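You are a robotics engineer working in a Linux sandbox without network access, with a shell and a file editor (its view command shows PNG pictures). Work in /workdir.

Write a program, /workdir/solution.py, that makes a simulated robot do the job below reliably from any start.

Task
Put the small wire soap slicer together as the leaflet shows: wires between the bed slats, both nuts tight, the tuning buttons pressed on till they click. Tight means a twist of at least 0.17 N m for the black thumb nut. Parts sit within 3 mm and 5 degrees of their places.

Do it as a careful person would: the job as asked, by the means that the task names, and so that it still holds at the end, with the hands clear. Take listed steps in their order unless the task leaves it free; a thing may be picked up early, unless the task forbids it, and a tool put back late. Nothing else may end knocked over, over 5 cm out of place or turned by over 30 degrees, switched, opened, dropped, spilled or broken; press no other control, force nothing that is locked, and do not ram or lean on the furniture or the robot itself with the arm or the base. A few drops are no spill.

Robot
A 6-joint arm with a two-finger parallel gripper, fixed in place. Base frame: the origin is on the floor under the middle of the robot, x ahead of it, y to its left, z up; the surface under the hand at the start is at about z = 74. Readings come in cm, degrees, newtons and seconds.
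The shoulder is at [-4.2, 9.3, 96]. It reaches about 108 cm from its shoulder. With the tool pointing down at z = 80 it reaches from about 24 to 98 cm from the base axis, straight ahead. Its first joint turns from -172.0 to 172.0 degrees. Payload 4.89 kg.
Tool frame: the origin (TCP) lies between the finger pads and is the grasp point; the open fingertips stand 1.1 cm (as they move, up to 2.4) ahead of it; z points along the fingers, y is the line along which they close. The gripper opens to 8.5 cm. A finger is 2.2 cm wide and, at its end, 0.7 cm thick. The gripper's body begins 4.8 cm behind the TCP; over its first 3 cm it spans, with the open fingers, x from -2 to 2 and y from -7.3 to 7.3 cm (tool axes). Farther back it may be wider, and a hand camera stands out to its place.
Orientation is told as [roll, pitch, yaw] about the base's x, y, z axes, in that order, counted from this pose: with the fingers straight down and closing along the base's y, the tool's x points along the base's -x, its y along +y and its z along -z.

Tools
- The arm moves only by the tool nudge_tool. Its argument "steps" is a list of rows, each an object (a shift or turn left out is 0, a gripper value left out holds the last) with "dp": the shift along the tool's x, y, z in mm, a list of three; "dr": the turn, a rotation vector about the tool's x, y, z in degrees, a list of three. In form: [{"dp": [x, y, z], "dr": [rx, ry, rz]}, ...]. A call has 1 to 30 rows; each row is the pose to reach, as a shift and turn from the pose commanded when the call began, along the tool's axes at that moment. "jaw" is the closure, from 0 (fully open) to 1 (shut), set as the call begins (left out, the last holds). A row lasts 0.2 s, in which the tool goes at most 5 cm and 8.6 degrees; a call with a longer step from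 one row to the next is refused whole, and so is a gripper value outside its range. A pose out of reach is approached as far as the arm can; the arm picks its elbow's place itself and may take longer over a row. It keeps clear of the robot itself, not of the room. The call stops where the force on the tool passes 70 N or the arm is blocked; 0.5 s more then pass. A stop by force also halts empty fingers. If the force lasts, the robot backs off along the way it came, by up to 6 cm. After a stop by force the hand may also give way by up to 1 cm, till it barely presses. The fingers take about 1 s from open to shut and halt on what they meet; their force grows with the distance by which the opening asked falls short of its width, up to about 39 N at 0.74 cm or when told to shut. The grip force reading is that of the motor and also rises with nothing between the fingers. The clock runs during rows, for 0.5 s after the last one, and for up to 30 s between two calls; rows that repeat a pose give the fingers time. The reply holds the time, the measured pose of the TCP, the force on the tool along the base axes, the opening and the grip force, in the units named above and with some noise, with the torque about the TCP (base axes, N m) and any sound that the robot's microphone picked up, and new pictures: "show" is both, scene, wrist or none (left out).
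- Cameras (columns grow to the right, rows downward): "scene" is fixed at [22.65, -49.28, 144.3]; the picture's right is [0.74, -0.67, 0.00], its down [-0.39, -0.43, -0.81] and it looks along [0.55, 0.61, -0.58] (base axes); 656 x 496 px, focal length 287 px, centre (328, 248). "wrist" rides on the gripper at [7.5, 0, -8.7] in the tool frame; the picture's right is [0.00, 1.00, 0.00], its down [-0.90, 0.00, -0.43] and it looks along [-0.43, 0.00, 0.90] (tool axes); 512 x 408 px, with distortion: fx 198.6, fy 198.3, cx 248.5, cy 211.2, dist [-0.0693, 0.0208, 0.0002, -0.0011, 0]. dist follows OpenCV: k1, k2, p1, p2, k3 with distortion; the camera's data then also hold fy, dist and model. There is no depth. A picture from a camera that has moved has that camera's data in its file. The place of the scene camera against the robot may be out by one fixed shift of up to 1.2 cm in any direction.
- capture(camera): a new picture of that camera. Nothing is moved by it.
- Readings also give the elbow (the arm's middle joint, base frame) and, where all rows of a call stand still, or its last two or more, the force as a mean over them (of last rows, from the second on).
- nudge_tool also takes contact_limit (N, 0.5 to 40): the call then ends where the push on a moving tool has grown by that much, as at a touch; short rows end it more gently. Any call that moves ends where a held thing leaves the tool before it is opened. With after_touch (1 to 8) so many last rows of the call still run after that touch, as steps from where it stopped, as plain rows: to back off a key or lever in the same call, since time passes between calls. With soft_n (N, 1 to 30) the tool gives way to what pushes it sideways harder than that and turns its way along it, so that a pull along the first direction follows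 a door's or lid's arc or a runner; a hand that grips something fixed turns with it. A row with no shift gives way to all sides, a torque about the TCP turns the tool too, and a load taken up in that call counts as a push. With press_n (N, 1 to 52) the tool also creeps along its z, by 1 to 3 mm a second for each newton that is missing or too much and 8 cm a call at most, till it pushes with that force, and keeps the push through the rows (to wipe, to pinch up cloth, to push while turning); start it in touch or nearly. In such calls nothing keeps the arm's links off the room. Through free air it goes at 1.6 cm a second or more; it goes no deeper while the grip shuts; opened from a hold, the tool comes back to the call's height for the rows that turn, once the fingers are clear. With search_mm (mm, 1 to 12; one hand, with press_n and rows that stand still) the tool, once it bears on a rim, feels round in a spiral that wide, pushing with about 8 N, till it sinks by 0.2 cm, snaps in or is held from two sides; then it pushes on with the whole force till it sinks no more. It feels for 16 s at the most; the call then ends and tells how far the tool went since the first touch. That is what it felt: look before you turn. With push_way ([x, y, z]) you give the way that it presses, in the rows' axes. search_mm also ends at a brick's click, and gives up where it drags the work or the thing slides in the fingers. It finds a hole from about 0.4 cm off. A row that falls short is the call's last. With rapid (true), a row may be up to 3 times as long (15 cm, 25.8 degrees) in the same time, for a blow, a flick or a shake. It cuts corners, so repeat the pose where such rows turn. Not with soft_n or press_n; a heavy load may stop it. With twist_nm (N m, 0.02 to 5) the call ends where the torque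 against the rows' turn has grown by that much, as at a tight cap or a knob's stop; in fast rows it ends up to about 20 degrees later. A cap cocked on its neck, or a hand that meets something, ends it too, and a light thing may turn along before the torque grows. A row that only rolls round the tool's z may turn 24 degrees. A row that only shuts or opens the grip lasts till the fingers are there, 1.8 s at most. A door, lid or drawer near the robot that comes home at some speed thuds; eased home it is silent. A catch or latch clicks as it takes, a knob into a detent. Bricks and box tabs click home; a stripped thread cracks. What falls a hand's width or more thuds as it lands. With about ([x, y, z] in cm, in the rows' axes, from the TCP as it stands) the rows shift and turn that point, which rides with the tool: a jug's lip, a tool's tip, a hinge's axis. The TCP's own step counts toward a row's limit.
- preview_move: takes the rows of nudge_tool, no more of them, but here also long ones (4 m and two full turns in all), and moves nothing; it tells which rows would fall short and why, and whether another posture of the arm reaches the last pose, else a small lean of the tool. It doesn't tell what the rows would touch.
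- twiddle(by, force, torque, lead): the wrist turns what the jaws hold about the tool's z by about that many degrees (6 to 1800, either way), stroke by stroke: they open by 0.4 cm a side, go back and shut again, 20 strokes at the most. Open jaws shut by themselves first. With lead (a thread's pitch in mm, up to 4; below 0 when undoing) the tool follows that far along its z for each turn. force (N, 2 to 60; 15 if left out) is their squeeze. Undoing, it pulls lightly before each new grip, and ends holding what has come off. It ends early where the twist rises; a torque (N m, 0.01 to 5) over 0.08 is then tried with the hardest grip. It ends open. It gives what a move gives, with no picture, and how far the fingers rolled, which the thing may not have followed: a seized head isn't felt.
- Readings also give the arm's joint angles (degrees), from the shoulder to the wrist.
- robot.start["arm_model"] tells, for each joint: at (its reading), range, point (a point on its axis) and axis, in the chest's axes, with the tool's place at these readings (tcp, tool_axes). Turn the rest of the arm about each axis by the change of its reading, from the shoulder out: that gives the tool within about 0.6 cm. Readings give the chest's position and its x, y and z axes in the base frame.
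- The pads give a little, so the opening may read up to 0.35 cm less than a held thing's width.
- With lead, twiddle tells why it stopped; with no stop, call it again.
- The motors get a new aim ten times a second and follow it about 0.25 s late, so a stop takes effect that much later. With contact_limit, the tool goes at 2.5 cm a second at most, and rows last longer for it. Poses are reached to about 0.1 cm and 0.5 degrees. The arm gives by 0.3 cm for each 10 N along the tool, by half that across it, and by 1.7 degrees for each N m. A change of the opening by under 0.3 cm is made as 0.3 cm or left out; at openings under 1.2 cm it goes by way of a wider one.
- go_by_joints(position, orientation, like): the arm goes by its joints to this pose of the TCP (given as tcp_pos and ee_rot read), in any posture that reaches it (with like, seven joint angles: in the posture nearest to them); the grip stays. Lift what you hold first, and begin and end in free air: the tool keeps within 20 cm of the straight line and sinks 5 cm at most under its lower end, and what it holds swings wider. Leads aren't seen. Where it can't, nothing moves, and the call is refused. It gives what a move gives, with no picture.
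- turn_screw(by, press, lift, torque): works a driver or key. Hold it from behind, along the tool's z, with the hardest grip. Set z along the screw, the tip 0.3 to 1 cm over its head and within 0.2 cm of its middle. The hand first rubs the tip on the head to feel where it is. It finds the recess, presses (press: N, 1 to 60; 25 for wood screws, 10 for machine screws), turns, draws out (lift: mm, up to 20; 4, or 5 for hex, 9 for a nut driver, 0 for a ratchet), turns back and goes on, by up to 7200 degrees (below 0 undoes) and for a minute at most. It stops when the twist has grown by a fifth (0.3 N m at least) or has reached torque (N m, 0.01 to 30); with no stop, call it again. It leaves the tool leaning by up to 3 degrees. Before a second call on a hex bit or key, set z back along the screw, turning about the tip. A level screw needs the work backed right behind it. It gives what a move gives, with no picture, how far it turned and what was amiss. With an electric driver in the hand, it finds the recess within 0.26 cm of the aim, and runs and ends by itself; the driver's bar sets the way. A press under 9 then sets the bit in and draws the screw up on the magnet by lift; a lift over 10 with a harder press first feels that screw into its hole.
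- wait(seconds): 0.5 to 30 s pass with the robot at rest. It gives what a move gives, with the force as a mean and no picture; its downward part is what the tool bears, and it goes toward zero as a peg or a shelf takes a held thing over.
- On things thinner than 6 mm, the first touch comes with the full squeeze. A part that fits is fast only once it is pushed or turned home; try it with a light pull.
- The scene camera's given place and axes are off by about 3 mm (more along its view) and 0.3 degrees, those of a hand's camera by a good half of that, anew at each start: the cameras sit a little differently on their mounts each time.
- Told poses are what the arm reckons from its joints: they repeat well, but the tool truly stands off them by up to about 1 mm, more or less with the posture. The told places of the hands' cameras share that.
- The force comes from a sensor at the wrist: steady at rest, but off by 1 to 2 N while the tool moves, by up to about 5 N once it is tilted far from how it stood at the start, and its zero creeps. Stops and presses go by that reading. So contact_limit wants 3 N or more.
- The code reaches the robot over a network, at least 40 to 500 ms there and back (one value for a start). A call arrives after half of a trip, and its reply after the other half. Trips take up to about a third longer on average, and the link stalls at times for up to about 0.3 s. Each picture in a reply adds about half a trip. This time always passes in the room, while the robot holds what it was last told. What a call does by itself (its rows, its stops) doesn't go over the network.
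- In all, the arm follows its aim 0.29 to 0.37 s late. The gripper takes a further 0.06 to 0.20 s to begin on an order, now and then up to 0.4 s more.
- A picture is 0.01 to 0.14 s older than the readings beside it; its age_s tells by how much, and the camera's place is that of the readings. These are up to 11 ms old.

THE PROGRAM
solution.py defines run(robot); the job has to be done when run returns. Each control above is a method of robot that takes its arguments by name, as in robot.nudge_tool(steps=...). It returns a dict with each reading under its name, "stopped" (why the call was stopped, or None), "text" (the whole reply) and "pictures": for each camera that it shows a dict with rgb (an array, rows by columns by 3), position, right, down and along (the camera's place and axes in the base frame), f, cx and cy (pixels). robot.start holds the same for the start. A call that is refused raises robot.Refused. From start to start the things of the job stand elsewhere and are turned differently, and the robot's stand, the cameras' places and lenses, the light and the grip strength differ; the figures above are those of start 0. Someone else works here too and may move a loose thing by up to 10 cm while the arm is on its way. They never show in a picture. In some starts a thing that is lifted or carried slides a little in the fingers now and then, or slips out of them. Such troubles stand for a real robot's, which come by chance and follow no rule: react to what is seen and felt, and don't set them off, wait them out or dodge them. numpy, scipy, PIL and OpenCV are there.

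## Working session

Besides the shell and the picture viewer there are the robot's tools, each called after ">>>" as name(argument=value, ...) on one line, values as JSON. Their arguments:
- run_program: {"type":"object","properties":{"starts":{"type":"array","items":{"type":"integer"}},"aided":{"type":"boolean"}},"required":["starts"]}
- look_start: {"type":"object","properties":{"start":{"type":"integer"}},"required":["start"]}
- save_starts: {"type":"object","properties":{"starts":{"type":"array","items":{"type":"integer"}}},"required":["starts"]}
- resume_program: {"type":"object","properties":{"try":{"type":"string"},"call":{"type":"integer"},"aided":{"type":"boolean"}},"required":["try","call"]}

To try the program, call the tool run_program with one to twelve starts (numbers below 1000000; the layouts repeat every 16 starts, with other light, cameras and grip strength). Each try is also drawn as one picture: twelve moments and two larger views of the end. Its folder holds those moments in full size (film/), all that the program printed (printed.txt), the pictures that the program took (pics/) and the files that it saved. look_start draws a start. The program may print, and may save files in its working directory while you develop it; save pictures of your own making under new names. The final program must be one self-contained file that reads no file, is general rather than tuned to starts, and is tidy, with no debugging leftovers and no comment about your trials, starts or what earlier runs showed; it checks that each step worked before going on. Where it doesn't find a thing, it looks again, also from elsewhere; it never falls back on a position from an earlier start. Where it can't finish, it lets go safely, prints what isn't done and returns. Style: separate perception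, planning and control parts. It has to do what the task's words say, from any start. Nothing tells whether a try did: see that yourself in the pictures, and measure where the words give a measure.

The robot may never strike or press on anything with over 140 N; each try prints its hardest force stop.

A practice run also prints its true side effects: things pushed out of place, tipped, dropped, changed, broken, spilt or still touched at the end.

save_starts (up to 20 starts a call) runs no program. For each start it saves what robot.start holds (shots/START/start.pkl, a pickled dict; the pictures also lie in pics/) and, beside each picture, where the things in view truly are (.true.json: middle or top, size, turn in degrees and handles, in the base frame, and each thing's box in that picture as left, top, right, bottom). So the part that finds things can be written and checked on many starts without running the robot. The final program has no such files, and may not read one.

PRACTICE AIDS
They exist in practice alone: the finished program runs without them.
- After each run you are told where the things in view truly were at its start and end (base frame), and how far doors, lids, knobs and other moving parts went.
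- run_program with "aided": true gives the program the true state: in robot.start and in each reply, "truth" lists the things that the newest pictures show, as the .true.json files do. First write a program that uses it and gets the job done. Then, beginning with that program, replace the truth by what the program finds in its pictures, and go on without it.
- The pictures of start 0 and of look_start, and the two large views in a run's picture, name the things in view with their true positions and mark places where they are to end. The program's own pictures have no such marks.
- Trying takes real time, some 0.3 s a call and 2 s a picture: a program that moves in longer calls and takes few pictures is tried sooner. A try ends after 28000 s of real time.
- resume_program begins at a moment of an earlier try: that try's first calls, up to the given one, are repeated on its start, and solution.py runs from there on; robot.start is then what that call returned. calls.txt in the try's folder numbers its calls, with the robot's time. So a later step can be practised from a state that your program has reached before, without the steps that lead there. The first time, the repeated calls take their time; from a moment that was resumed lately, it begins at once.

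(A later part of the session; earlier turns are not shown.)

View /tmp/v.png

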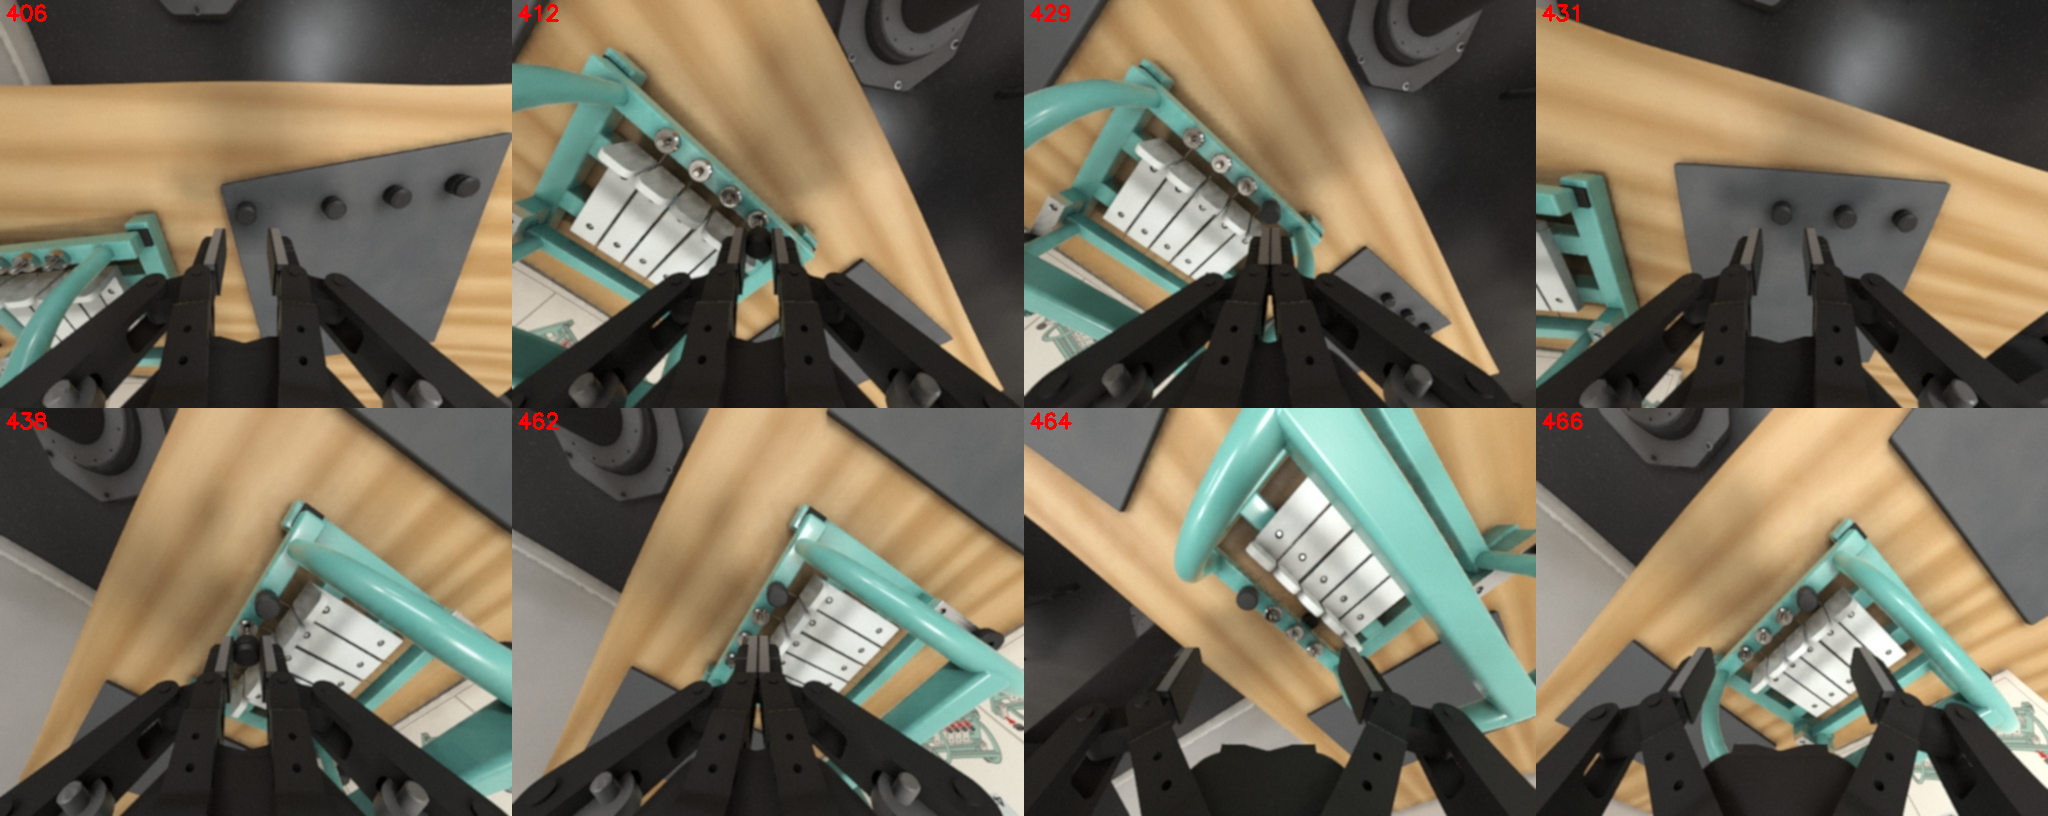

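```bash
cd /workdir; cat > solution.py <<'E'
def run(robot):
    def show(r):
        print({k:r.get(k) for k in ('t','stopped','tcp_pos','ee_rot','ft_force','width','grasp_force')}, [l for l in r['text'].splitlines() if l.startswith('heard')])
    show(robot.start)
    r=robot.nudge_tool(steps=[{'dp':[0,0,0]}],show='wrist'); show(r)
    for t in r['truth']:
        if 'button' in str(t.get('name')): print(t)
E
sed -n 370,412p runs/035_start117/calls.txt | tr '\n' ';'; grep -n "button" src/45_grips.py src/10_models.py src/30_scene.py src/50_planner.py
```

```text
370 1020.5 s nudge_tool;371 1021.5 s go_by_joints;372 1022.5 s nudge_tool;373 1023.5 s nudge_tool;374 1024.5 s nudge_tool;375 1025.5 s nudge_tool;376 1026.5 s nudge_tool;377 1027.5 s nudge_tool;378 1028.8 s nudge_tool;379 1029.8 s nudge_tool;380 1035.5 s nudge_tool;381 1036.5 s nudge_tool;382 1038.0 s nudge_tool;383 1039.7 s nudge_tool;384 1041.7 s nudge_tool;385 1043.1 s nudge_tool;386 1048.2 s nudge_tool;387 1049.2 s nudge_tool;388 1050.7 s go_by_joints;389 1053.1 s nudge_tool;390 1054.1 s go_by_joints;391 1055.9 s nudge_tool;392 1057.3 s nudge_tool;393 1059.3 s nudge_tool;394 1060.3 s go_by_joints;395 1062.5 s nudge_tool;396 1063.5 s nudge_tool;397 1064.5 s nudge_tool;398 1065.5 s nudge_tool;399 1066.4 s nudge_tool;400 1067.4 s nudge_tool;401 1068.4 s nudge_tool;402 1069.4 s nudge_tool;403 1070.4 s nudge_tool;404 1071.4 s nudge_tool;405 1072.4 s nudge_tool;406 1073.3 s nudge_tool;407 1074.3 s nudge_tool;408 1075.3 s nudge_tool;409 1076.3 s nudge_tool;410 1077.7 s nudge_tool;411 1078.7 s nudge_tool;412 1084.2 s nudge_tool;src/45_grips.py:30:    "button": Handling([hand_pose((0, 0, 2.75), 0)], ANY_WAY, 1.78, 2.7, 2.1, 0.45)}
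src/45_grips.py:47:    "button": [((0, 0, 0.75), axis, 1.78) for axis in DIAMETERS] + [((0, 0, 0.75), Z, KNOB_HEIGHT)]}
src/10_models.py:19:KNOB_HEIGHT = 1.5              # of a nut and of a button
src/10_models.py:78:def button_solids():
src/10_models.py:88:          "nut": nut_solids(), "button": button_solids(), "leaflet": leaflet_solids(),
src/10_models.py:91:COUNTS = {"frame": 1, "arm": 1, "leaflet": 1, "board": 2, "slat": 5, "strap": 2, "nut": 2, "button": 4}
src/10_models.py:99:    "button": [ARM_SEAT @ shift(PITCH * (k - 1.5), -ARM_BAR_Y, TUNER_ZS[0] + 0.05) for k in range(4)]}
src/10_models.py:121:    "button": [UPRIGHT, turn(X, 90), turn(X, 180)]}
src/10_models.py:122:ROUND = ("nut", "button")
src/30_scene.py:240:        if kind == "button":
```

>>> resume_program(try="035_start117", call=389, aided=true)

```text
start 117: the program ran to its end; ended at 1054 s after 1 calls; force stops 0; side effects: wc button is still touched; picture: runs/036_start117/film.png
truly, at the start (base frame, cm): slicer frame middle [55.3, 52.5, 76.8], turned -38.0 degrees; four wire arm middle [33.0, 74.7, 81.0], turned -34.0 degrees; bed slat middle [69.6, 39.8, 76.7], turned 126.0 degrees; bed slat middle [74.7, 36.4, 76.7], turned -45.0 degrees; bed slat middle [78.0, 33.1, 76.7], turned -45.0 degrees; bed slat middle [81.3, 29.7, 76.7], turned -45.0 degrees; bed slat middle [84.6, 26.4, 76.7], turned -45.0 degrees; bearing strap middle [95.0, 25.5, 74.4], turned 99.0 degrees; bearing strap middle [50.9, 30.3, 74.4], turned 122.0 degrees; tuning button middle [18.1, 67.5, 75.5], turned -34.0 degrees; tuning button middle [22.7, 64.4, 75.5], turned -34.0 degrees; tuning button middle [27.2, 61.3, 75.5], turned -34.0 degrees; tuning button middle [32.9, 56.4,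 75.5], turned -126.0 degrees; black thumb nut middle [61.6, 28.8, 75.5], turned -45.0 degrees; black thumb nut middle [75.6, 16.1, 75.5], turned 0.0 degrees; slicer arm board middle [30.8, 71.6, 74.4], turned -34.0 degrees
truly, at the end (base frame, cm): slicer frame middle [55.3, 52.5, 76.8], turned -38.0 degrees; four wire arm middle [54.2, 51.2, 82.8], turned -38.0 degrees; bed slat middle [49.9, 54.9, 78.1], turned -38.0 degrees; bed slat middle [52.2, 53.2, 78.1], turned -38.0 degrees; bed slat middle [54.4, 51.3, 78.1], turned -38.0 degrees; bed slat middle [56.7, 49.7, 78.1], turned -38.0 degrees; bed slat middle [59.0, 47.9, 78.1], turned -38.0 degrees; bearing strap middle [67.9, 51.8, 78.4], turned -39.0 degrees; bearing strap middle [51.5, 64.7, 78.4], turned 142.0 degrees; tuning button middle [47.8, 45.7, 80.4], turned -103.0 degrees; tuning button middle [45.8, 47.4, 79.7], turned -73.0 degrees; black thumb nut middle [69.6, 53.9, 79.6], turned 80.0 degrees; slicer parts board middle [73.3, 28.4, 74.4], turned -45.0 degrees; slicer arm board middle [30.8, 71.5, 74.4], turned -34.0 degrees; soap slicer leaflet middle [77.0, 69.5, 87.3], turned -46.0 degrees
{'t': 1053.1, 'stopped': "stopped in row 9: the force on the tool changed by as much as was asked; the commanded pose now lies on the row's line, as far along as the tool got", 'tcp_pos': [47.87, 45.69, 82.42], 'ee_rot': [0.0, -0.2, -8.1], 'ft_force': [0.2, 0.7, 1.4], 'width': 1.8, 'grasp_force': 39.2} []
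{'t': 1054.1, 'stopped': None, 'tcp_pos': [47.86, 45.69, 82.42], 'ee_rot': [0.0, -0.2, -8.1], 'ft_force': [0.3, 0.7, 0.8], 'width': 1.8, 'grasp_force': 39.1} []
{'name': 'tuning button', 'centre': [47.8, 45.7, 80.4], 'size': [1.8, 1.8, 1.5], 'yaw': -103.0, 'tilt': 0, 'foot_top_z': [79.7, 81.2]}
{'name': 'tuning button', 'centre': [45.8, 47.4, 79.7], 'size': [1.8, 1.8, 1.5], 'yaw': -73.0, 'tilt': 0, 'foot_top_z': [78.9, 80.4]}
```

```bash
cd /workdir; cp dev/final_035.py solution.py; cat src/30_scene.py; sed -n 1,60p src/45_grips.py
```

```text
# ======================================================================================
# Perception: what is where on the table
# ======================================================================================

NOMINAL_LEVEL = 74.0
LOOSE = (1.0, 1.0, 0.5, 8.0, 3.0, 10.0)         # play of a part that does not lie flat
FALLEN = (1.0, 1.0, 1.0, 12.0, 12.0, 12.0)      # and of one that may lie anyhow
IN_HAND = (0.3, 0.04, 0.12, 0.3, 2.0, 0.3)      # of a held part, along and about the tool's axes
SLID = (0.15, 0.04, 0.6, 0.3, 4.0, 0.3)         # and of one that has slid in the fingers
PERCHED = (0.2, 0.5, 0.15, 2.0, 4.0, 2.0)       # of a slat that lies on top of its pins
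HALF_LENGTHS = {"slat": 5.55, "strap": 3.5}
FIXTURES = ("frame", "board", "leaflet")
TWO_ENDED = ("frame", "arm", "slat")            # these look much the same when turned end for end


def fit_standing(views, kind, guess, play, others, search=8):
    """Fit a standing part; a two-ended one is turned end for end if that fits clearly better."""
    fit = fit_part(views, SHAPES[kind], guess, play, others, search)
    if kind in TWO_ENDED:
        other_way = fit_part(views, SHAPES[kind], guess @ turn(Z, 180), play, others, search)
        if other_way.merit > fit.merit + 0.03:
            return other_way
    return fit


@dataclass(eq=False)
class Thing:
    kind: str
    pose: np.ndarray
    seat: np.ndarray = None       # its pose on the frame, once it has been put there
    askew: bool = False           # it does not simply stand on the table or on a board
    hemmed_in: bool = False       # no free grip on it was found

    @property
    def position(self):
        return self.pose[:3, 3]

    @property
    def centre(self):
        return apply(self.pose, middle(self.kind))

    @property
    def solids(self):
        return [solid.moved(self.pose) for solid in SHAPES[self.kind]]

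    @property
    def points(self):
        return apply(self.pose, body(self.kind)[1])

    def distance(self, points, limit):
        """Least distance of the points from this thing, up to the limit."""
        solids, own = body(self.kind)
        local = apply(inverse(self.pose), points)
        near = ((local > own.min(axis=0) - limit) & (local < own.max(axis=0) + limit)).all(axis=1)
        return min(limit, solids.distance(local[near]).min()) if near.any() else limit


class Scene:
    """The table and the things on it, as last seen."""

    def __init__(self):
        self.level, self.things = NOMINAL_LEVEL, []
        self.last_seen = {}
        self.table_axes, self.table_limits = np.eye(3)[:2], np.array([[-1e3, -1e3], [1e3, 1e3]])

    # ---- what is known ----

    def all(self, kind):
        return [thing for thing in self.things if thing.kind == kind]

    def loose(self, kind):
        return [thing for thing in self.all(kind) if thing.seat is None]

    @property
    def mounted(self):
        return [thing for thing in self.things if thing.seat is not None]

    @property
    def frame(self):
        return self.all("frame")[0]

    def missing(self):
        return [kind for kind, count in COUNTS.items() if len(self.all(kind)) < count]

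    def forget(self, thing):
        self.things.remove(thing)
        self.last_seen[thing.kind] = thing.centre

    def move_frame(self, pose):
        self.frame.pose = pose
        for thing in self.mounted:
            thing.pose = pose @ thing.seat

    def solids(self, without=()):
        """What can hide a part from the camera."""
        return [solid for thing in self.things if thing not in without and thing.kind != "board"
                for solid in thing.solids]

    def clearance(self, points, without=(), limit=2.0):
        """Least distance of the points from the things, up to the limit."""
        return min([thing.distance(points, limit) for thing in self.things if thing not in without], default=limit)

    def inset(self, points, axis=0):
        """How far the points stay inside the table's two ends and its two long sides (or, by axis 1, each point)."""
        local = np.atleast_2d(points) @ self.table_axes.T
        return np.minimum(local - self.table_limits[0], self.table_limits[1] - local).min(axis=axis)

    def headroom(self, points):
        """Least distance of the points from the table's top and from whatever stands beyond its ends."""
        return min(points[:, 2].min() - self.level, self.inset(points)[0] - 0.5)

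    def board_depth(self, points):
        """For each point, how far inside a board's outline it is; negative beside the boards."""
        half = SHAPES["board"][0].half[:2]
        return np.max([(half - np.abs(apply(inverse(board.pose), points)[:, :2])).min(axis=1)
                       for board in self.all("board")] + [np.full(len(points), -99.0)], axis=0)

    def rest(self, kind, pose):
        """How a part at this spot stands on the table, on a board or across its edge, and the play of that."""
        flat = upright(*pose[:2, 3], self.level, bearing(pose[:3, 0]))
        if kind in FIXTURES:
            return flat, LEVEL
        ys = np.linspace(-1, 1, 29) * HALF_LENGTHS.get(kind, 0.5)
        depths = self.board_depth(apply(flat, ys[:, None] * Y))
        if depths[len(ys) // 2] > 0:
            return shift(z=BOARD_THICKNESS) @ flat, LEVEL if depths[len(ys) // 2] > 1.0 else LOOSE
        if depths.max() < 0:
            return flat, LEVEL if depths.max() < -0.8 else LOOSE
        edge = min(ys[depths >= 0], key=abs)
        low = -np.sign(edge) * ys[-1]
        tilt = math.degrees(math.asin(np.clip(BOARD_THICKNESS / (edge - low), -0.3, 0.3)))
        return flat @ shift(y=low) @ turn(X, tilt) @ shift(y=-low), LOOSE

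    def overlaps(self, thing):
        """Whether a thing would take up room that a known one holds."""
        boards = self.all("board")
        if thing.kind == "board":
            return any(gap(thing.pose, board.pose)[0] < 20 for board in boards)
        return self.clearance(thing.points, boards + [thing], 0.1) < -0.3

    def bears(self, thing):
        """Whether a thing could lie so: on something, and sunk into nothing."""
        points = thing.points
        return -0.35 < min(points[:, 2].min() - self.level, self.clearance(points, [thing], 1.0)) < 0.45

    @property
    def top(self):
        us, vs = self.table_limits.T + (0.7, -0.7)
        return box(us, vs, (-0.1, 0)).moved(upright(0, 0, self.level, bearing(self.table_axes[0])))

    def wood(self, view):
        """The colour of the bare table in a picture."""
        ticks = np.arange(-40, 41, 2.0)
        points = np.array([(view.eye[0] + x, view.eye[1] + y, self.level) for x in ticks for y in ticks])
        points = points[(self.inset(points, axis=1) > 2) & (self.board_depth(points) < -1.5)]
        points = points[view.sees(points, Solids(self.solids()))]
        return np.median(view.read(view.smooth, view.project(points)), axis=0)

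    # ---- finding things ----

    def trace_table(self, views):
        """The table's outline: the rectangle round what has the colour of the frame's surroundings."""
        xs, ys = (start + np.arange(-80, 80, 0.5) for start in self.frame.position[:2])
        hue = level_map(views, [np.log((view.smooth[..., 0] + 10) / (view.smooth[..., 2] + 10)) for view in views],
                        xs, ys, self.level)
        wood = np.nanpercentile(hue[np.hypot(*np.meshgrid(xs - xs.mean(), ys - ys.mean())) < 15], 70)
        labels, _ = ndimage.label(ndimage.binary_opening(np.abs(hue - wood) < 0.2, iterations=2))
        sizes = np.bincount(labels.ravel())
        top = (labels > 0) & (sizes[labels] > 0.1 * sizes[1:].max())
        cells = np.argwhere(top & ~ndimage.binary_erosion(top))
        rim = np.column_stack([xs[cells[:, 0]], ys[cells[:, 1]]])
        headings = np.radians(bearing(self.frame.position) + np.arange(-60, 60, 0.25))
        depths = rim @ np.array([np.cos(headings), np.sin(headings)])
        on_front_edge = depths < np.percentile(depths, 1, axis=0) + 0.8
        front = rim[on_front_edge[:, on_front_edge.sum(axis=0).argmax()]]
        self.table_axes = turn(Z, bearing(np.linalg.svd(front - front.mean(axis=0))[2][0]))[:3, :2].T
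        local = rim @ self.table_axes[:, :2].T
        self.table_limits = np.array([local.min(axis=0), local.max(axis=0)])

    def standing(self, views, kinds, centre, radius):
        """Things of these kinds, best first, that seem to stand on free ground around the centre."""
        others, found = self.solids(), []
        for kind in kinds:
            level = self.level + (0 if kind in FIXTURES else BOARD_THICKNESS)
            tries = 2 * (COUNTS[kind] - len(self.all(kind))) + (1 if kind in FIXTURES else 4)
            for pose, score in spot(views, kind, level, centre, radius):
                guess, play = self.rest(kind, pose)
                if tries and self.inset(pose[:3, 3]).min() > 0 and not self.overlaps(Thing(kind, guess)):
                    if any(len(visible_edges(view, Thing(kind, guess).solids, others).points) > 8 for view in views):
                        tries -= 1
                        fit = fit_standing(views, kind, guess, play, others, search=5)
                        if fit.merit > 0.5:
                            found.append((fit.merit + 0.5 * score, Thing(kind, fit.pose)))
        return [thing for _, thing in sorted(found, key=lambda item: -item[0])]

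    def identify(self, views, kinds, centre, radius):
        """Add those missing things of these kinds that the pictures show standing around the centre."""
        for thing in self.standing(views, kinds, centre, radius):
            if thing.kind in self.missing() and not self.overlaps(thing):
                self.things.append(thing)

    def candidates(self, views, kind, centre, radius):
        """Things, best first, that may be a lost part lying anyhow around the centre."""
        traces, found = Traces(views, kind, self), []
        things = self.standing(views, [kind], centre, radius)[:2] + [
            Thing(kind, traces.poses(point)[0][1], askew=True)
            for point in traces.clusters(centre, radius)[:8 if kind in ROUND else 3]]
        covers = {thing: traces.cover(apply(thing.pose, core(kind))[None])[0] for thing in things}
        for thing in sorted(things, key=covers.get, reverse=True):
            if (covers[thing] > 0.15 and traces.agreement(thing.pose) > 0.5
                    and all(math.dist(thing.centre, other.centre) > 2.5 for other in found)):
                found.append(thing)
        return found[:3]

    def fits(self, views, kind, guesses):
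        """The things, each with its merit, that explain the pictures best when starting from these poses."""
        others, shape = self.solids(), SHAPES[kind]
        fits = [fit_part(views, shape, guess, FALLEN, others, 10, (2.5, 1.5), 0.45) for guess in guesses]
        for fit in sorted(fits, key=lambda fit: -fit.merit)[:4]:
            fit = fit_part(views, shape, fit.pose, FALLEN, others, 5)
            yield fit.merit, Thing(kind, fit.pose, askew=True)
            guess, play = self.rest(kind, fit.pose)
            if lean(fit.pose) < 25 and abs(guess[2, 3] - fit.pose[2, 3]) < 0.5:
                standing = fit_part(views, shape, guess, play, others, 5)
                yield standing.merit + 0.04, Thing(kind, standing.pose)

    def resolve(self, thing, views):
        """Settle from close pictures how a candidate lies. Returns False if it is no such part."""
        kind, traces = thing.kind, Traces(views, thing.kind, self)
        poses = traces.poses(thing.centre)
        guesses = [pose for cover, pose in poses[:None if kind in ROUND else 8] if cover > 0.7 * poses[0][0]]
        guesses += [guess.pose for guess in [thing] + self.standing(views, [kind], thing.centre, 3)[:1]]
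        options = [(merit, option) for merit, option in self.fits(views, kind, guesses)
                   if merit > 0.5 and self.bears(option) and traces.agreement(option.pose) > 0.65]
        if not options:
            return False
        best = max(options, key=lambda option: option[0])[1]
        thing.pose, thing.askew = best.pose, best.askew
        other_way = flipped(kind, thing.pose)
        if kind == "button":
            if socket_shows(views, other_way, traces.hiding) > socket_shows(views, thing.pose, traces.hiding):
                thing.pose, thing.askew = other_way, True
        elif kind == "strap" and lean(thing.pose) > 90:
            thing.pose = other_way
        return True

    # ---- measuring things ----

    def stance(self, thing):
        """The best guess at a loose thing's pose, and its play."""
        guess, play = self.rest(thing.kind, thing.pose)
        return (thing.pose, LOOSE) if thing.askew or play is LOOSE else (guess, play)

    def refresh(self, thing, views):
        """Refine a loose thing's pose in close pictures, unless it is hidden. Returns False if it has gone."""
        guess, play = self.stance(thing)
        others = self.solids([thing])
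        if sum(len(visible_edges(view, thing.solids, others).points) for view in views) < 16:
            return True
        fit = fit_standing(views, thing.kind, guess, play, others)
        there = fit.support > 0.42 and gap(guess, fit.pose)[1] < 90
        if there:
            thing.pose = fit.pose
        return there

    def fit_assembly(self, views, guess, play, search=8):
        """Fit the frame and all that is mounted on it as one body."""
        shape = SHAPES["frame"] + [solid.moved(thing.seat) for thing in self.mounted for solid in SHAPES[thing.kind]]
        return fit_part(views, shape, guess, play, self.solids([self.frame, *self.mounted]), search)

    def accept_frame(self, fit):
        sure = fit.support > 0.55 and fit.count > 60
        if sure:
            self.move_frame(fit.pose)
        return sure

    def measure_frame(self, views):
        """Refine the frame's pose, and with it all that is mounted. Returns False if it is not where it was."""
        fit = self.fit_assembly(views, self.rest("frame", self.frame.pose)[0], (0.3, 0.3, 0.04, 0.05, 0.05, 1.5))
        return self.accept_frame(fit)

    def find_moved_frame(self, views):
        """Find the frame, with what is mounted on it, near where it was."""
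        guesses = [pose for pose, _ in spot(views, "frame", self.level, self.frame.position, 14)[:5]]
        fits = [self.fit_assembly(views, guess, LEVEL, 10) for guess in guesses + [self.frame.pose]]
        return self.accept_frame(max(fits, key=lambda fit: fit.merit))

    def measure_held(self, thing, in_hand, view):
        """A held part's pose in the hand, also if it has slid down the pads; None if it is not found there."""
        axes, fits = np.abs(in_hand[:3, :3]), []
        for slide, play, search in ((0.0, IN_HAND, 8), (0.6, SLID, 14)):
            fits.append(fit_part([view], SHAPES[thing.kind], view.tool @ shift(z=slide) @ in_hand,
                                 np.concatenate([play[:3] @ axes, play[3:] @ axes]), self.solids([thing]), search))
        best = fits[1] if fits[1].merit > fits[0].merit + 0.12 else fits[0]
        return inverse(view.tool) @ best.pose if best.support > 0.45 else None

    def is_seated(self, thing, views):
        """Whether the pictures show a mounted part at its seat."""
        fit = fit_part(views, SHAPES[thing.kind], thing.pose, (0.3, 0.3, 0.3, 2, 2, 2), self.solids([thing]))
        distance, angle = gap(thing.pose, fit.pose)
        return fit.support > 0.5 and distance < 0.35 and angle < 3.0

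    def perch(self, slat, views):
        """The pose of a mounted slat that has got on top of its pins; None if the pictures don't show it there."""
        fit = fit_part(views, SHAPES["slat"], slat.pose @ shift(z=PIN_HEIGHT), PERCHED, self.solids([slat]))
        return fit.pose if fit.support > 0.5 and (fit.pose - slat.pose)[2, 3] > 0.25 else None


# ======================================================================================
# Planning: how parts are gripped
# ======================================================================================

@dataclass
class Grip:
    pose: np.ndarray           # of the hand
    width: float               # of the part between the pads
    opening: float             # of the fingers on the way in and out


@dataclass
class Handling:
    """How one kind of part is gripped when it stands upright, and brought to its seat."""
    holds: list                # poses of the hand in the part's frame
    spins: range               # turns about its z that leave the part as it was
    width: float
    opening: float
    hover: float               # height over the seat from which the part goes straight down
    tolerance: float           # how much too high it may bear and still count as entered
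    pivot: float = 2.3         # the point on the tool's z about which a grip may lean


ANY_WAY = range(0, 360, 15)
HANDLING = {
    "slat": Handling([hand_pose((0, -5.2, 3.95), yaw) for yaw in (0, 180)], range(1), 0.68, 2.4, 2.0, 0.3),
    "arm": Handling([hand_pose((0, 0, 12.4), yaw) for yaw in (0, 180)], range(1), 1.58, 4.0, 3.4, 0.4, pivot=0.75),
    "strap": Handling([hand_pose((0, 2.3, 2.6), yaw) for yaw in (90, 270)], range(0, 360, 180), 1.58, 2.6, 2.4, 0.3),
    "nut": Handling([hand_pose((0, 0, 2.7), 0)], ANY_WAY, 2.44, 3.3, 2.0, 1.2),
    "button": Handling([hand_pose((0, 0, 2.75), 0)], ANY_WAY, 1.78, 2.7, 2.1, 0.45)}
FRAME_HOLDS = ([hand_pose((0, y, 3.0), yaw) for y in BAR_YS for yaw in (0, 180)]
               + [hand_pose((side * RAIL_X, -1.0, 3.0), yaw) for side in SIDES for yaw in (90, 270)])
FRAME_WIDTH, FRAME_OPENING = 2.2, 3.8
STRADDLE_OPENING, STRADDLE_PLAY = 1.6, 0.4      # of the fingers round a slat's stop, and the room left on each side
STRADDLES = [shift(0, np.mean(SLAT_STOP_YS), SLAT_STOP_Z - 0.55) @ turn(X, roll) @ turn(Y, pitch)
             @ hand_pose((0, 0, fingertip(STRADDLE_OPENING)), yaw)
             for roll in range(10, 31, 5) for pitch in range(-24, 25, 8) for yaw in (0, 180)]

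DIAMETERS = [turn(Z, angle)[:3, 0] for angle in range(0, 180, 15)]
PINCHES = {    # where a part can be taken however it lies: a point, the line of closing, the width
    "slat": [((0, -5.2, z), Y, 0.68) for z in (2.1, 2.9)]
    + [((0, y, PLATE / 2), axis, width) for y in (-2, 1) for axis, width in ((X, 2.6), (Z, PLATE))],
    "arm": [((x, 0, 11.6), Y, 1.58) for x in (0, -3, 3)],
    "strap": [((0, y, PLATE / 2), axis, width) for y in (0, -2, 2) for axis, width in ((X, 1.58), (Z, PLATE))]
    + [((0, 0, PLATE / 2), Y, 6.98)],
    "nut": [((0, 0, 1.0), axis, 2.44) for axis in DIAMETERS] + [((0, 0, 0.75), Z, KNOB_HEIGHT)],
    "button": [((0, 0, 0.75), axis, 1.78) for axis in DIAMETERS] + [((0, 0, 0.75), Z, KNOB_HEIGHT)]}
STEEPEST, STEEPEST_DOWN = 40, 55      # how far the hand may tip to take a part, and to set it down


def squared(in_hand, hold, pivot):
    """A part's pose in the hand once the pads have centred it and turned it square to themselves."""
    slip = shift(z=-pivot) @ in_hand @ hold @ shift(z=pivot)
    kept = shift(slip[0, 3], 0, slip[2, 3]) @ turn(Y, rotation_vector(slip)[1])
    return shift(z=pivot) @ kept @ shift(z=-pivot) @ inverse(hold)


def lowest_finger(pose, opening):
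    """The height of the fingers' lowest corner."""
    corners = [(x, side * (opening / 2 + 0.7), fingertip(opening)) for x in (-1.1, 1.1) for side in SIDES]
```

```bash
cd /workdir; cat src/20_vision.py; cat dev/lib.py; sed -n 1,100p src/10_models.py
```

```text
# ======================================================================================
# Perception: pictures and the fitting of part models to their edges
# ======================================================================================

class View:
    """One wrist picture, with the hand's pose and opening at that moment."""

    def __init__(self, picture, tool, opening, mount=np.eye(4)):
        self.rgb = np.asarray(picture["rgb"], np.float32)
        self.tool, self.opening, self.mount = tool, opening, mount
        left, _, right = np.linalg.svd(np.array([picture[k] for k in ("right", "down", "along")], float).T)
        self.told = shift(*picture["position"])
        self.told[:3, :3] = left @ right
        self.focal = np.array([picture["f"], picture.get("fy", picture["f"])], float)
        self.centre = np.array([picture["cx"], picture["cy"]], float)
        self.distortion = np.array(picture.get("dist", np.zeros(5)), float)

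    @property
    def camera(self):
        """The camera's pose, corrected by what is known of its mount."""
        return self.told @ self.mount

    def remount(self, mount):
        self.mount = mount
        vars(self).pop("clear", None)

    @property
    def eye(self):
        return self.camera[:3, 3]

    def project(self, points):
        local = apply(inverse(self.camera), points)
        depth = np.maximum(local[..., 2], 1e-3)
        x, y = np.clip(local[..., 0] / depth, -3, 3), np.clip(local[..., 1] / depth, -3, 3)
        k1, k2, p1, p2, k3 = self.distortion
        r = x * x + y * y
        gain = 1 + r * (k1 + r * (k2 + r * k3))
        bent = np.stack([x * gain + 2 * p1 * x * y + p2 * (r + 2 * x * x),
                         y * gain + 2 * p2 * x * y + p1 * (r + 2 * y * y)], axis=-1)
        return bent * self.focal + self.centre

    def uncovered(self, solids, margin):
        """Mask of the pixels that keep this margin from the solids and from the picture's border."""
        mask = np.ones(self.rgb.shape[:2], np.uint8)
        for piece in (piece for solid in solids for piece in solid.pieces(8.0)):
            points = skin([piece], min(1.5, piece.half[0]) if piece.cylinder else 4.0)
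            points = points[apply(inverse(self.camera), points)[:, 2] > 1.0]
            if len(points):
                cv2.fillConvexPoly(mask, cv2.convexHull(np.round(self.project(points)).astype(np.int32)), 0)
        mask[[0, -1]], mask[:, [0, -1]] = 0, 0
        return cv2.erode(mask, np.ones((2 * margin + 1,) * 2, np.uint8)).astype(np.float32)

    @cached_property
    def clear(self):
        """Mask of the pixels that the hand itself does not cover."""
        return self.uncovered([solid.moved(self.tool) for solid in hand_solids(self.opening)], 3)

    @cached_property
    def smooth(self):
        return cv2.GaussianBlur(self.rgb, (0, 0), 0.6)

    def sees(self, points, hiding):
        """For each point, whether it is in the picture and hidden neither by the hand nor by these solids."""
        ahead = apply(inverse(self.camera), points)[:, 2] > 1.0
        return ahead & (self.read(self.clear, self.project(points)) > 0.99) & ~hiding.blocks(self.eye, points)

    @staticmethod
    def read(image, pixels):
        """Bilinear samples of an image; zero outside it."""
        shape = pixels.shape[:-1]
        flat = np.asarray(pixels, np.float32).reshape(shape[0], -1, 2)
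        return cv2.remap(image, flat, None, cv2.INTER_LINEAR).reshape(shape + image.shape[2:])


def tealness(rgb):
    """Above zero on the painted steel whatever its shading, below zero on wood."""
    return (rgb[..., 1] - rgb[..., 0]) / (rgb[..., 1] + rgb[..., 0] + 10.0)


GRAZING = 0.45     # paint seen at a flatter angle mirrors its surroundings and has no clear edge
SHADES = ("any", "teal", "light", "dark")     # how a part differs from what lies beside it


def box_edges(solid, eye, spacing):
    """Points, tangents, outward directions and shade of a box's visible edges, in its own frame."""
    for along, (first, second) in enumerate(((1, 2), (0, 2), (0, 1))):
        length = solid.half[along] - min(0.2, solid.half[along] / 2)
        count = max(1, round(2 * length / spacing))
        for signs in itertools.product(SIDES, SIDES):
            faces = np.eye(3)[[first, second]] * np.array(signs)[:, None]
            corner = faces.sum(axis=0) * (solid.half - solid.fillet)
            tangent = np.eye(3)[along]
            facing = faces @ unit(eye - corner)
            outward = unit(np.cross(tangent, eye - corner))
            outward *= np.sign(outward @ faces.sum(axis=0))
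            if facing.min() < 0.03 and facing.max() > (GRAZING if solid.shade == "teal" else 0.1):
                bulge, shade = outward, solid.shade
            elif facing.min() > 0.15 and solid.trim == "creases":
                bulge, shade = unit(faces.sum(axis=0)), "any"
            else:
                continue
            steps = (np.arange(count) + 0.5) / count * 2 * length - length
            points = corner + solid.fillet * bulge + steps[:, None] * tangent
            yield points, np.tile(tangent, (count, 1)), np.tile(outward, (count, 1)), shade


def cylinder_edges(solid, eye, spacing):
    """The same for a cylinder, or for the rim of a hole (where outward points into the hole)."""
    radius, _, length = solid.half
    distance = math.hypot(eye[0], eye[1])
    if solid.trim != "hole" and distance > radius:
        count = max(1, round(2 * length / spacing))
        heights = ((np.arange(count) + 0.5) / count * 2 - 1) * (length - solid.fillet)
        for side in SIDES:
            angle = math.atan2(eye[1], eye[0]) + side * math.acos(radius / distance)
            outward = np.array([math.cos(angle), math.sin(angle), 0.0])
            yield (radius * outward + heights[:, None] * Z, np.tile(Z, (count, 1)), np.tile(outward, (count, 1)),
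                   solid.shade)
    if solid.trim == "sides":
        return
    count = max(20 if solid.trim == "hole" else 10, round(3 * math.pi * radius / spacing))
    angles = np.linspace(0, 2 * math.pi, count, endpoint=False)
    radial = np.column_stack([np.cos(angles), np.sin(angles), 0 * angles])
    tangents = np.cross(Z, radial)
    for end in SIDES:
        rim = (radius - solid.fillet) * radial + end * (length - solid.fillet) * Z
        cap_shows = end * eye[2] > length
        if solid.trim == "hole":
            if end > 0 and cap_shows:
                yield rim, tangents, -radial, solid.shade
            continue
        keep = (((eye - rim) * radial).sum(axis=1) > 0) != cap_shows
        outward = unit(np.cross(tangents, eye - rim))
        outward *= np.sign((outward * (radial + end * Z)).sum(axis=1, keepdims=True))
        yield (rim + solid.fillet * outward)[keep], tangents[keep], outward[keep], solid.shade


@dataclass
class Edges:
    """Samples of a model's visible edges in one picture."""
    points: np.ndarray
    pixels: np.ndarray
    normals: np.ndarray
    shades: np.ndarray
    runs: np.ndarray          # samples of one run lie on the same edge and share its errors

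    def only(self, keep):
        return Edges(*(values[keep] for values in vars(self).values()))


def visible_edges(view, solids, others=(), spacing=0.3):
    """Edges of the solids that neither they, the other solids nor the hand hide."""
    eye = view.eye
    columns = [(np.zeros((0, 3)),) * 3 + (np.zeros(0, int),) * 2]
    for solid in solids:
        if solid.trim != "none":
            trace = cylinder_edges if solid.cylinder else box_edges
            for points, tangents, outward, shade in trace(solid, apply(inverse(solid.pose), eye), spacing):
                axes = solid.pose[:3, :3].T
                columns.append((apply(solid.pose, points), tangents @ axes, outward @ axes,
                                np.full(len(points), SHADES.index(shade)), np.full(len(points), len(columns))))
    points, tangents, outward, shades, runs = (np.concatenate(column) for column in zip(*columns))
    pixels = view.project(points)
    along = unit(view.project(points + 0.01 * tangents) - pixels)
    normals = along[:, ::-1] * (1, -1)
    normals *= np.sign((normals * (view.project(points + 0.01 * outward) - pixels)).sum(axis=1, keepdims=True))
    edges = Edges(points, pixels, normals, shades, runs)
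    if not len(points):
        return edges
    keep = view.read(view.clear, pixels) > 0.99
    keep &= ~Solids(solids).blocks(eye, points + 0.1 * unit(eye - points), -0.09)
    keep &= ~Solids(others).blocks(eye, points + 0.5 * unit(eye - points), 0.08)
    beyond = points + outward * 0.012 * np.linalg.norm(eye - points, axis=1, keepdims=True)
    painted = Solids([solid for solid in (*solids, *others) if solid.shade == "teal"])
    keep &= ~(painted.blocks(eye, 2 * beyond - eye) & (shades == SHADES.index("teal")))
    return edges.only(keep)


PROFILE_STEP = 0.5


def edge_strength(view, edges, offsets):
    """How well the picture shows each edge at these distances (pixels) along its normal."""
    steps = np.concatenate([[offsets[0] - (offsets[1] - offsets[0])], offsets,
                            [offsets[-1] + (offsets[1] - offsets[0])]])
    line = edges.pixels[:, None] + steps[None, :, None] * edges.normals[:, None]
    along = edges.normals[:, None, ::-1] * (0.9, -0.9)
    rgb = sum(view.read(view.smooth, line + k * along) for k in (-1, 0, 1)) / 3
    span = steps[2] - steps[0]
    drop = (rgb[:, :-2] - rgb[:, 2:]) / span
    level = rgb.mean(axis=(1, 2))[:, None] + 25.0
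    by_shade = (np.linalg.norm(drop, axis=2) / math.sqrt(3) / level,
                (drop[..., 1] - drop[..., 0]) * 1.3 / level,
                drop @ (0.15, 0.25, 0.6) / level,
                -drop.mean(axis=2) / level)
    return np.maximum(np.choose(edges.shades[:, None], by_shade), 0.0) * view.read(view.clear, line[:, 1:-1])


def edge_peaks(view, edges, reach):
    """Offsets along the normals, the edge strength there, and a weight for each of its peaks."""
    offsets = np.arange(-math.ceil(reach / PROFILE_STEP) - 1, math.ceil(reach / PROFILE_STEP) + 2) * PROFILE_STEP
    strength = edge_strength(view, edges, offsets)
    peaks = np.zeros_like(strength)
    peaks[:, 1:-1] = (strength[:, 1:-1] >= strength[:, :-2]) & (strength[:, 1:-1] > strength[:, 2:])
    return offsets, strength, peaks * np.clip((strength - 0.012) / 0.04, 0, 1)


def match_edges(view, edges, reach):
    """Distance (pixels) from each sample to the picture's best edge nearby, and a weight for it."""
    offsets, strength, peaks = edge_peaks(view, edges, reach)
    merit = strength * (peaks > 0) * np.exp(-0.5 * (offsets / reach) ** 2)
    rows, best = np.arange(len(merit)), merit[:, 1:-1].argmax(axis=1) + 1
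    before, peak, after = (strength[rows, best + k] for k in (-1, 0, 1))
    between = 0.5 * (before - after) / np.minimum(before - 2 * peak + after, -1e-9)
    return offsets[best] + PROFILE_STEP * np.clip(between, -1, 1), peaks[rows, best]


def pixel_slopes(view, edges):
    """How far each sample moves along its normal (pixels) when it shifts by 1 cm along x, y, z."""
    return np.column_stack([((view.project(edges.points + 0.01 * axis) - edges.pixels) * edges.normals).sum(axis=1)
                            for axis in (X, Y, Z)]) / 0.01


def twist_slopes(slopes, points, pose):
    """The same for shifts (cm) along and turns (degrees) about a pose's own axes."""
    axes = pose[:3, :3]
    return np.hstack([slopes @ axes, np.radians(np.cross(points - pose[:3, 3], slopes)) @ axes])


def twisted(pose, twist):
    return pose @ shift(*twist[:3]) @ turn(twist[3:])


def twist_between(first, second):
    step = inverse(first) @ second
    return np.concatenate([step[:3, 3], rotation_vector(step)])


@dataclass
class Fit:
    pose: np.ndarray
    support: float        # the share of the visible edges that the pictures bear out
    count: int

    @property
    def merit(self):
        """The support, discounted where it rests on few edges."""
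        return self.support * self.count / (self.count + 8)


LEVEL = (5.0, 5.0, 0.02, 0.05, 0.05, 30.0)      # how far a part that lies level may be off its guess
MOUNT = (0.3, 0.3, 0.3, 0.2, 0.2, 0.2)          # and the camera off its told place
EDGE_NOISE, RUN_NOISE = 0.5, 0.2                # pixels, of one sample and of a whole edge
MODEL_NOISE = 0.025


def search_pose(views, shape, guess, play, others, reach, spacing):
    """The pose within reach (pixels) of the guess at which most edges agree with the pictures."""
    solids = [solid.moved(guess) for solid in shape]
    slopes, tables = [], []
    for view in views:
        edges = visible_edges(view, solids, others, spacing)
        if len(edges.points):
            slopes.append(twist_slopes(pixel_slopes(view, edges), edges.points, guess))
            offsets, _, peaks = edge_peaks(view, edges, 1.5 * reach)
            tables.append(peaks)
    if not slopes:
        return guess
    slopes, table, play = np.vstack(slopes), np.vstack(tables), np.array(play)
    random = np.random.default_rng(0)
    twists = np.zeros((1, 6))
    for jitter, blur in ((reach / 2.5, 1.0 + reach / 8), (reach / 6, 1.3), (0.7, 0.9), (0.3, 0.7)):
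        spread = np.linalg.inv(slopes.T @ slopes / len(slopes) / jitter ** 2 + np.diag(play ** -2.0))
        twists = np.vstack([twists, np.repeat(twists, 1500 // len(twists), axis=0)])
        twists[-1500:] += random.standard_normal((1500, 6)) @ np.linalg.cholesky(spread).T
        nearness = np.exp(-0.5 * ((offsets[:, None] - offsets) / blur) ** 2)
        merit = np.minimum(table @ nearness, 1.0)
        merit[:, [0, -1]] = 0.0
        columns = np.clip(np.rint((twists @ slopes.T - offsets[0]) / PROFILE_STEP), 0, len(offsets) - 1)
        scores = merit[np.arange(len(merit)), columns.astype(int)].mean(axis=1)
        twists = twists[np.argsort(0.005 * ((twists / play) ** 2).sum(axis=1) - scores)[:30]]
    return twisted(guess, twists[0])


def robust_step(rows, misses, weights, runs, scales, reach, stiffness, drift):
    """Least squares that shuns outliers and lets each run of samples be off as a whole."""
    members = sparse.csr_matrix((np.ones(len(runs)), (np.unique(runs, return_inverse=True)[1], np.arange(len(runs)))))
    slack = RUN_NOISE ** 2 + (MODEL_NOISE * (members @ scales) / (members @ np.ones(len(runs)))) ** 2
    data = np.column_stack([rows, misses])
    step = np.zeros(len(drift))
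    for share in (0.8, 0.5, 0.35, 0.3):
        trust = weights / (1 + ((misses - rows @ step) / (share * reach)) ** 2) ** 2 / EDGE_NOISE ** 2
        sums = members @ (data * trust[:, None])
        moments = data.T @ (data * trust[:, None]) - sums.T @ (sums / (members @ trust + 1 / slack)[:, None])
        step = np.linalg.solve(moments[:-1, :-1] + np.diag(stiffness), moments[:-1, -1] - stiffness * drift)
    return step


def fit_part(views, shape, guess, play=LEVEL, others=(), search=8, reaches=(2.5, 1.5, 1.5), spacing=0.3,
             calibrate=False):
    """Refine a part's pose so that its edges fall on those in the pictures.

    The play gives the spread of the pose about the guess, along and about its own axes.
    With calibrate, the camera's mount is refined too and written into the views.
    """
    pose = search_pose(views, shape, guess, play, others, search, 1.5 * spacing) if search else guess
    mount, swell = views[0].mount, 0.0
    stiffness = 1 / np.array([*play, *(MOUNT if calibrate else (1e-6,) * 6), 0.15]) ** 2
    for reach in reaches:
        solids = [solid.moved(pose) for solid in shape]
        columns = []
        for number, view in enumerate(views):
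            edges = visible_edges(view, solids, others, spacing)
            if len(edges.points):
                slopes = pixel_slopes(view, edges)
                rows = np.hstack([twist_slopes(slopes, edges.points, pose),
                                  -twist_slopes(slopes, edges.points, view.camera), np.ones((len(slopes), 1))])
                columns.append((rows, *match_edges(view, edges, reach), edges.runs + 10000 * number,
                                np.linalg.norm(slopes, axis=1)))
        if not columns:
            return Fit(guess, 0.0, 0)
        rows, misses, weights, runs, scales = (np.concatenate(column) for column in zip(*columns))
        misses = misses - swell
        drift = np.concatenate([twist_between(guess, pose), twist_between(np.eye(4), mount) * calibrate, [swell]])
        step = robust_step(rows, misses, weights, runs, scales, reach, stiffness, drift)
        pose, swell = twisted(pose, step[:6]), swell + step[12]
        if calibrate:
            mount = twisted(mount, step[6:12])
            for view in views:
                view.remount(mount)
    return Fit(pose, float((weights * (np.abs(misses - rows @ step) < 1.0)).mean()), len(misses))


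import glob,pickle,sys,json,os,time
sys.path.insert(0,'/workdir/dev')
from mont import mont
for _f in sorted(glob.glob('/workdir/src/*.py')): exec(compile(open(_f).read(),_f,'exec'))
np.set_printoptions(precision=3,suppress=True,linewidth=160)
def tool_of(r):
    T=shift(*r['tcp_pos']); T[:3,:3]=Rotation.from_euler('xyz',r['ee_rot'],degrees=True).as_matrix()@np.diag([-1.,1,-1]); return T
def old_view(f,opening=8.5):
    r=pickle.load(open(f,'rb')); v=View(r['pictures']['wrist'],np.eye(4),opening); v.tool=v.told@inverse(LENS); return v
def draw(view,items,scale=3,crop=None,mask=False,gain=1.0,others=()):
    im=np.clip(view.rgb[...,::-1]*gain,0,255).astype(np.uint8)
    if mask: im[view.clear<.5]=(im[view.clear<.5]*.6+[0,0,90]).astype(np.uint8)
    im=cv2.resize(im,None,fx=scale,fy=scale,interpolation=cv2.INTER_CUBIC)
    P=[]
    for shape,pose in items:
        e=visible_edges(view,[s.moved(pose) for s in shape],others)
        if not len(e.points): continue
        m,w=match_edges(view,e,1.5)
        for p,mm,ww in zip(e.pixels,m,w):
            q=(p+.5)*scale-.5; P.append(q)
            cv2.circle(im,(int(q[0]*16),int(q[1]*16)),16,(0,0,255) if ww>.5 and abs(mm)<1 else (255,0,0),-1,cv2.LINE_AA,4)
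    if crop=='auto' and P:
        P=np.array(P); lo=np.maximum(P.min(0)-12*scale,0).astype(int); hi=(P.max(0)+12*scale).astype(int); im=im[lo[1]:hi[1],lo[0]:hi[0]]
    elif crop and crop!='auto': im=im[crop[1]*scale:crop[3]*scale,crop[0]*scale:crop[2]*scale]
    return im
def show(p): return '[%.3f %.3f %.3f | yaw %.2f lean %.2f]'%(*p[:3,3],bearing(p[:3,0]),lean(p))
def lv(f):
    r=pickle.load(open(f,'rb')); v=View(r['pic'],r['tool'],r['opening'],r['mount']); v.truth=r['truth']; v.t=r['t']; return v
NAMES={'slicer frame':'frame','four wire arm':'arm','bed slat':'slat','bearing strap':'strap','black thumb nut':'nut','tuning button':'button','slicer arm board':'board','slicer parts board':'board','soap slicer leaflet':'leaflet'}
def tr(views):
    T={}
    for v in views:
        for t in v.truth or []:
            if t['name'] in NAMES: T[(NAMES[t['name']],tuple(np.round(t['centre'][:2])))]=upright(*t['centre'][:2],t['foot_top_z'][0],t['yaw'])
    R={}
    for (k,_),p in T.items(): R.setdefault(k,[]).append(p)
    return R
def survey(n): return [lv(f) for f in sorted(glob.glob('/workdir/runs/0[12][09]_start%d/v*.pkl'%n))]
# ======================================================================================
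# The kit and the hand
# ======================================================================================

SIDES = (-1, 1)
PITCH = 2.86                   # between neighbouring slats, and between wires
RAIL_X = 10.4
BAR_YS = (-4.4, 2.4)           # the frame's cross bars, which carry the slat pins
BED_Z, PAD_Z, BLOCK_Z, STUD_Z = 2.2, 2.6, 4.0, 5.6
PIN_HEIGHT = 0.7
DOWEL_Y, AXLE_Y, STUD_Y = 4.7, 6.4, 9.9
SLAT_HOLE_YS = (-3.04, 3.76)
SLAT_STOP_YS = (-5.55, -4.85)
SLAT_STOP_Z = 3.8
PLATE = 0.9                    # thickness of a slat and of a strap
ARM_BAR_Y = 8.1
HANDLE_ZS = (10.85, 12.4)
TUNER_ZS = (2.2, 3.1)
KNOB_HEIGHT = 1.5              # of a nut and of a button
BOARD_THICKNESS = 0.8
LEAFLET_FOOT, LEAFLET_RIDGE = 9.6, (0, 4.5, 26.5)


def hole(x, y, z, radius):
    """The mouth of a hole; one at height zero opens downward."""
    return post(x, y, (z - 0.1 if z else 0.1, z), radius, trim="hole", shade="light")


def frame_solids():
    tube, block = dict(shade="teal", fillet=0.25), dict(shade="teal", fillet=0.08)
    solids = [box((-9.4, 9.4), (y - 1.1, y + 1.1), (0.3, BED_Z + 0.04), **tube) for y in BAR_YS]
    solids += [post(PITCH * k, y, (BED_Z, BED_Z + PIN_HEIGHT), 0.3, fillet=0.08)
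               for k in range(-2, 3) for y in BAR_YS]
    for side in SIDES:
        x, xs = side * RAIL_X, (side * 9.43, side * 11.21)
        solids += [box((side * 9.31, side * 11.5), (-11.2, 11.2), (0.3, BED_Z + 0.03), **tube),
                   box(xs, (3.8, AXLE_Y - 0.58), (BED_Z, BLOCK_Z), **block),
                   box(xs, (AXLE_Y + 0.58, 10.8), (BED_Z, BLOCK_Z), **block),
                   box(xs, (AXLE_Y - 0.58, AXLE_Y + 0.58), (BED_Z, 2.8), trim="none", shade="teal"),
                   box((side * 9.36, side * 11.2), (-10.68, -8.92), (BED_Z, PAD_Z), shade="dark", fillet=0.05),
                   post(x, DOWEL_Y, (BLOCK_Z, BLOCK_Z + 0.62), 0.29, fillet=0.08),
                   post(x, STUD_Y, (BLOCK_Z, STUD_Z), 0.27, fillet=0.08)]
    return solids


def slat_solids():
    return [box((-1.3, 1.3), (SLAT_STOP_YS[1], 5.55), (0, PLATE), trim="creases", shade="light"),
            box((-1.28, 1.28), SLAT_STOP_YS, (0, SLAT_STOP_Z), shade="light", fillet=0.1),
            *(hole(0, y, z, 0.315) for y in SLAT_HOLE_YS for z in (0, PLATE))]


def arm_solids():
    tube = dict(shade="teal", fillet=0.2)
    solids = [box((-10.8, 10.8), (-ARM_BAR_Y - 0.92, -ARM_BAR_Y + 0.92), (0.05, 1.6), **tube),
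              box((-9.42, 9.42), (ARM_BAR_Y - 0.78, ARM_BAR_Y + 0.78), (0.05, 1.6), **tube),
              box((-8.3, 8.3), (-0.78, 0.78), HANDLE_ZS, **tube)]
    for k in range(4):
        solids += [post(PITCH * (k - 1.5), -ARM_BAR_Y, (1.6, TUNER_ZS[0]), 0.775),
                   post(PITCH * (k - 1.5), -ARM_BAR_Y, TUNER_ZS, 0.28, trim="none")]
    for side in SIDES:
        bow = [(ARM_BAR_Y * math.cos(a), 5.0 + 6.65 * math.sin(a)) for a in np.linspace(0, math.pi, 15)]
        bow = [(side * 8.4, y, z) for y, z in [(ARM_BAR_Y, 1.5), *bow, (-ARM_BAR_Y, 1.5)]]
        solids += [rod(start, end, 0.67, trim="sides", shade="teal") for start, end in zip(bow, bow[1:])]
        solids.append(rod((side * 9.4, ARM_BAR_Y, 0.8), (side * 11.25, ARM_BAR_Y, 0.8), 0.47))
    return solids


def strap_solids():
    return [box((-0.79, 0.79), (-3.49, 3.49), (0, PLATE), trim="creases"),
            *(hole(0, side * (STUD_Y - DOWEL_Y) / 2, z, 0.35) for side in SIDES for z in (0, PLATE))]


def nut_solids():
    return [post(0, 0, (0.5, KNOB_HEIGHT), 1.23, shade="dark", fillet=0.08), post(0, 0, (0, 0.5), 0.6, shade="dark"),
            *(hole(0, 0, z, 0.31) for z in (0, KNOB_HEIGHT))]


def button_solids():
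    return [post(0, 0, (0, KNOB_HEIGHT), 0.9, shade="dark", fillet=0.15)]


def leaflet_solids():
    return [beam((0, side * LEAFLET_FOOT, 0), LEAFLET_RIDGE, 21.0, 0.1, shade="light",
                 trim="outline" if side < 0 else "none") for side in SIDES]


SHAPES = {"frame": frame_solids(), "slat": slat_solids(), "arm": arm_solids(), "strap": strap_solids(),
          "nut": nut_solids(), "button": button_solids(), "leaflet": leaflet_solids(),
          "board": [box((-12, 12), (-14, 14), (0, BOARD_THICKNESS), shade="dark")]}

COUNTS = {"frame": 1, "arm": 1, "leaflet": 1, "board": 2, "slat": 5, "strap": 2, "nut": 2, "button": 4}

ARM_SEAT = shift(0, AXLE_Y - ARM_BAR_Y, PAD_Z)
SEATS = {      # where the parts belong on the frame, in the leaflet's order
    "slat": [shift(PITCH * k, BAR_YS[0] - SLAT_HOLE_YS[0], BED_Z) for k in range(-2, 3)],
    "arm": [ARM_SEAT],
    "strap": [shift(side * RAIL_X, (DOWEL_Y + STUD_Y) / 2, BLOCK_Z) for side in SIDES],
    "nut": [shift(side * RAIL_X, STUD_Y, BLOCK_Z + PLATE) for side in SIDES],
    "button": [ARM_SEAT @ shift(PITCH * (k - 1.5), -ARM_BAR_Y, TUNER_ZS[0] + 0.05) for k in range(4)]}
```

>>> save_starts(starts=[117])

```text
shots/117: start.pkl, pics/000_scene.true.json, pics/000_wrist.true.json
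```

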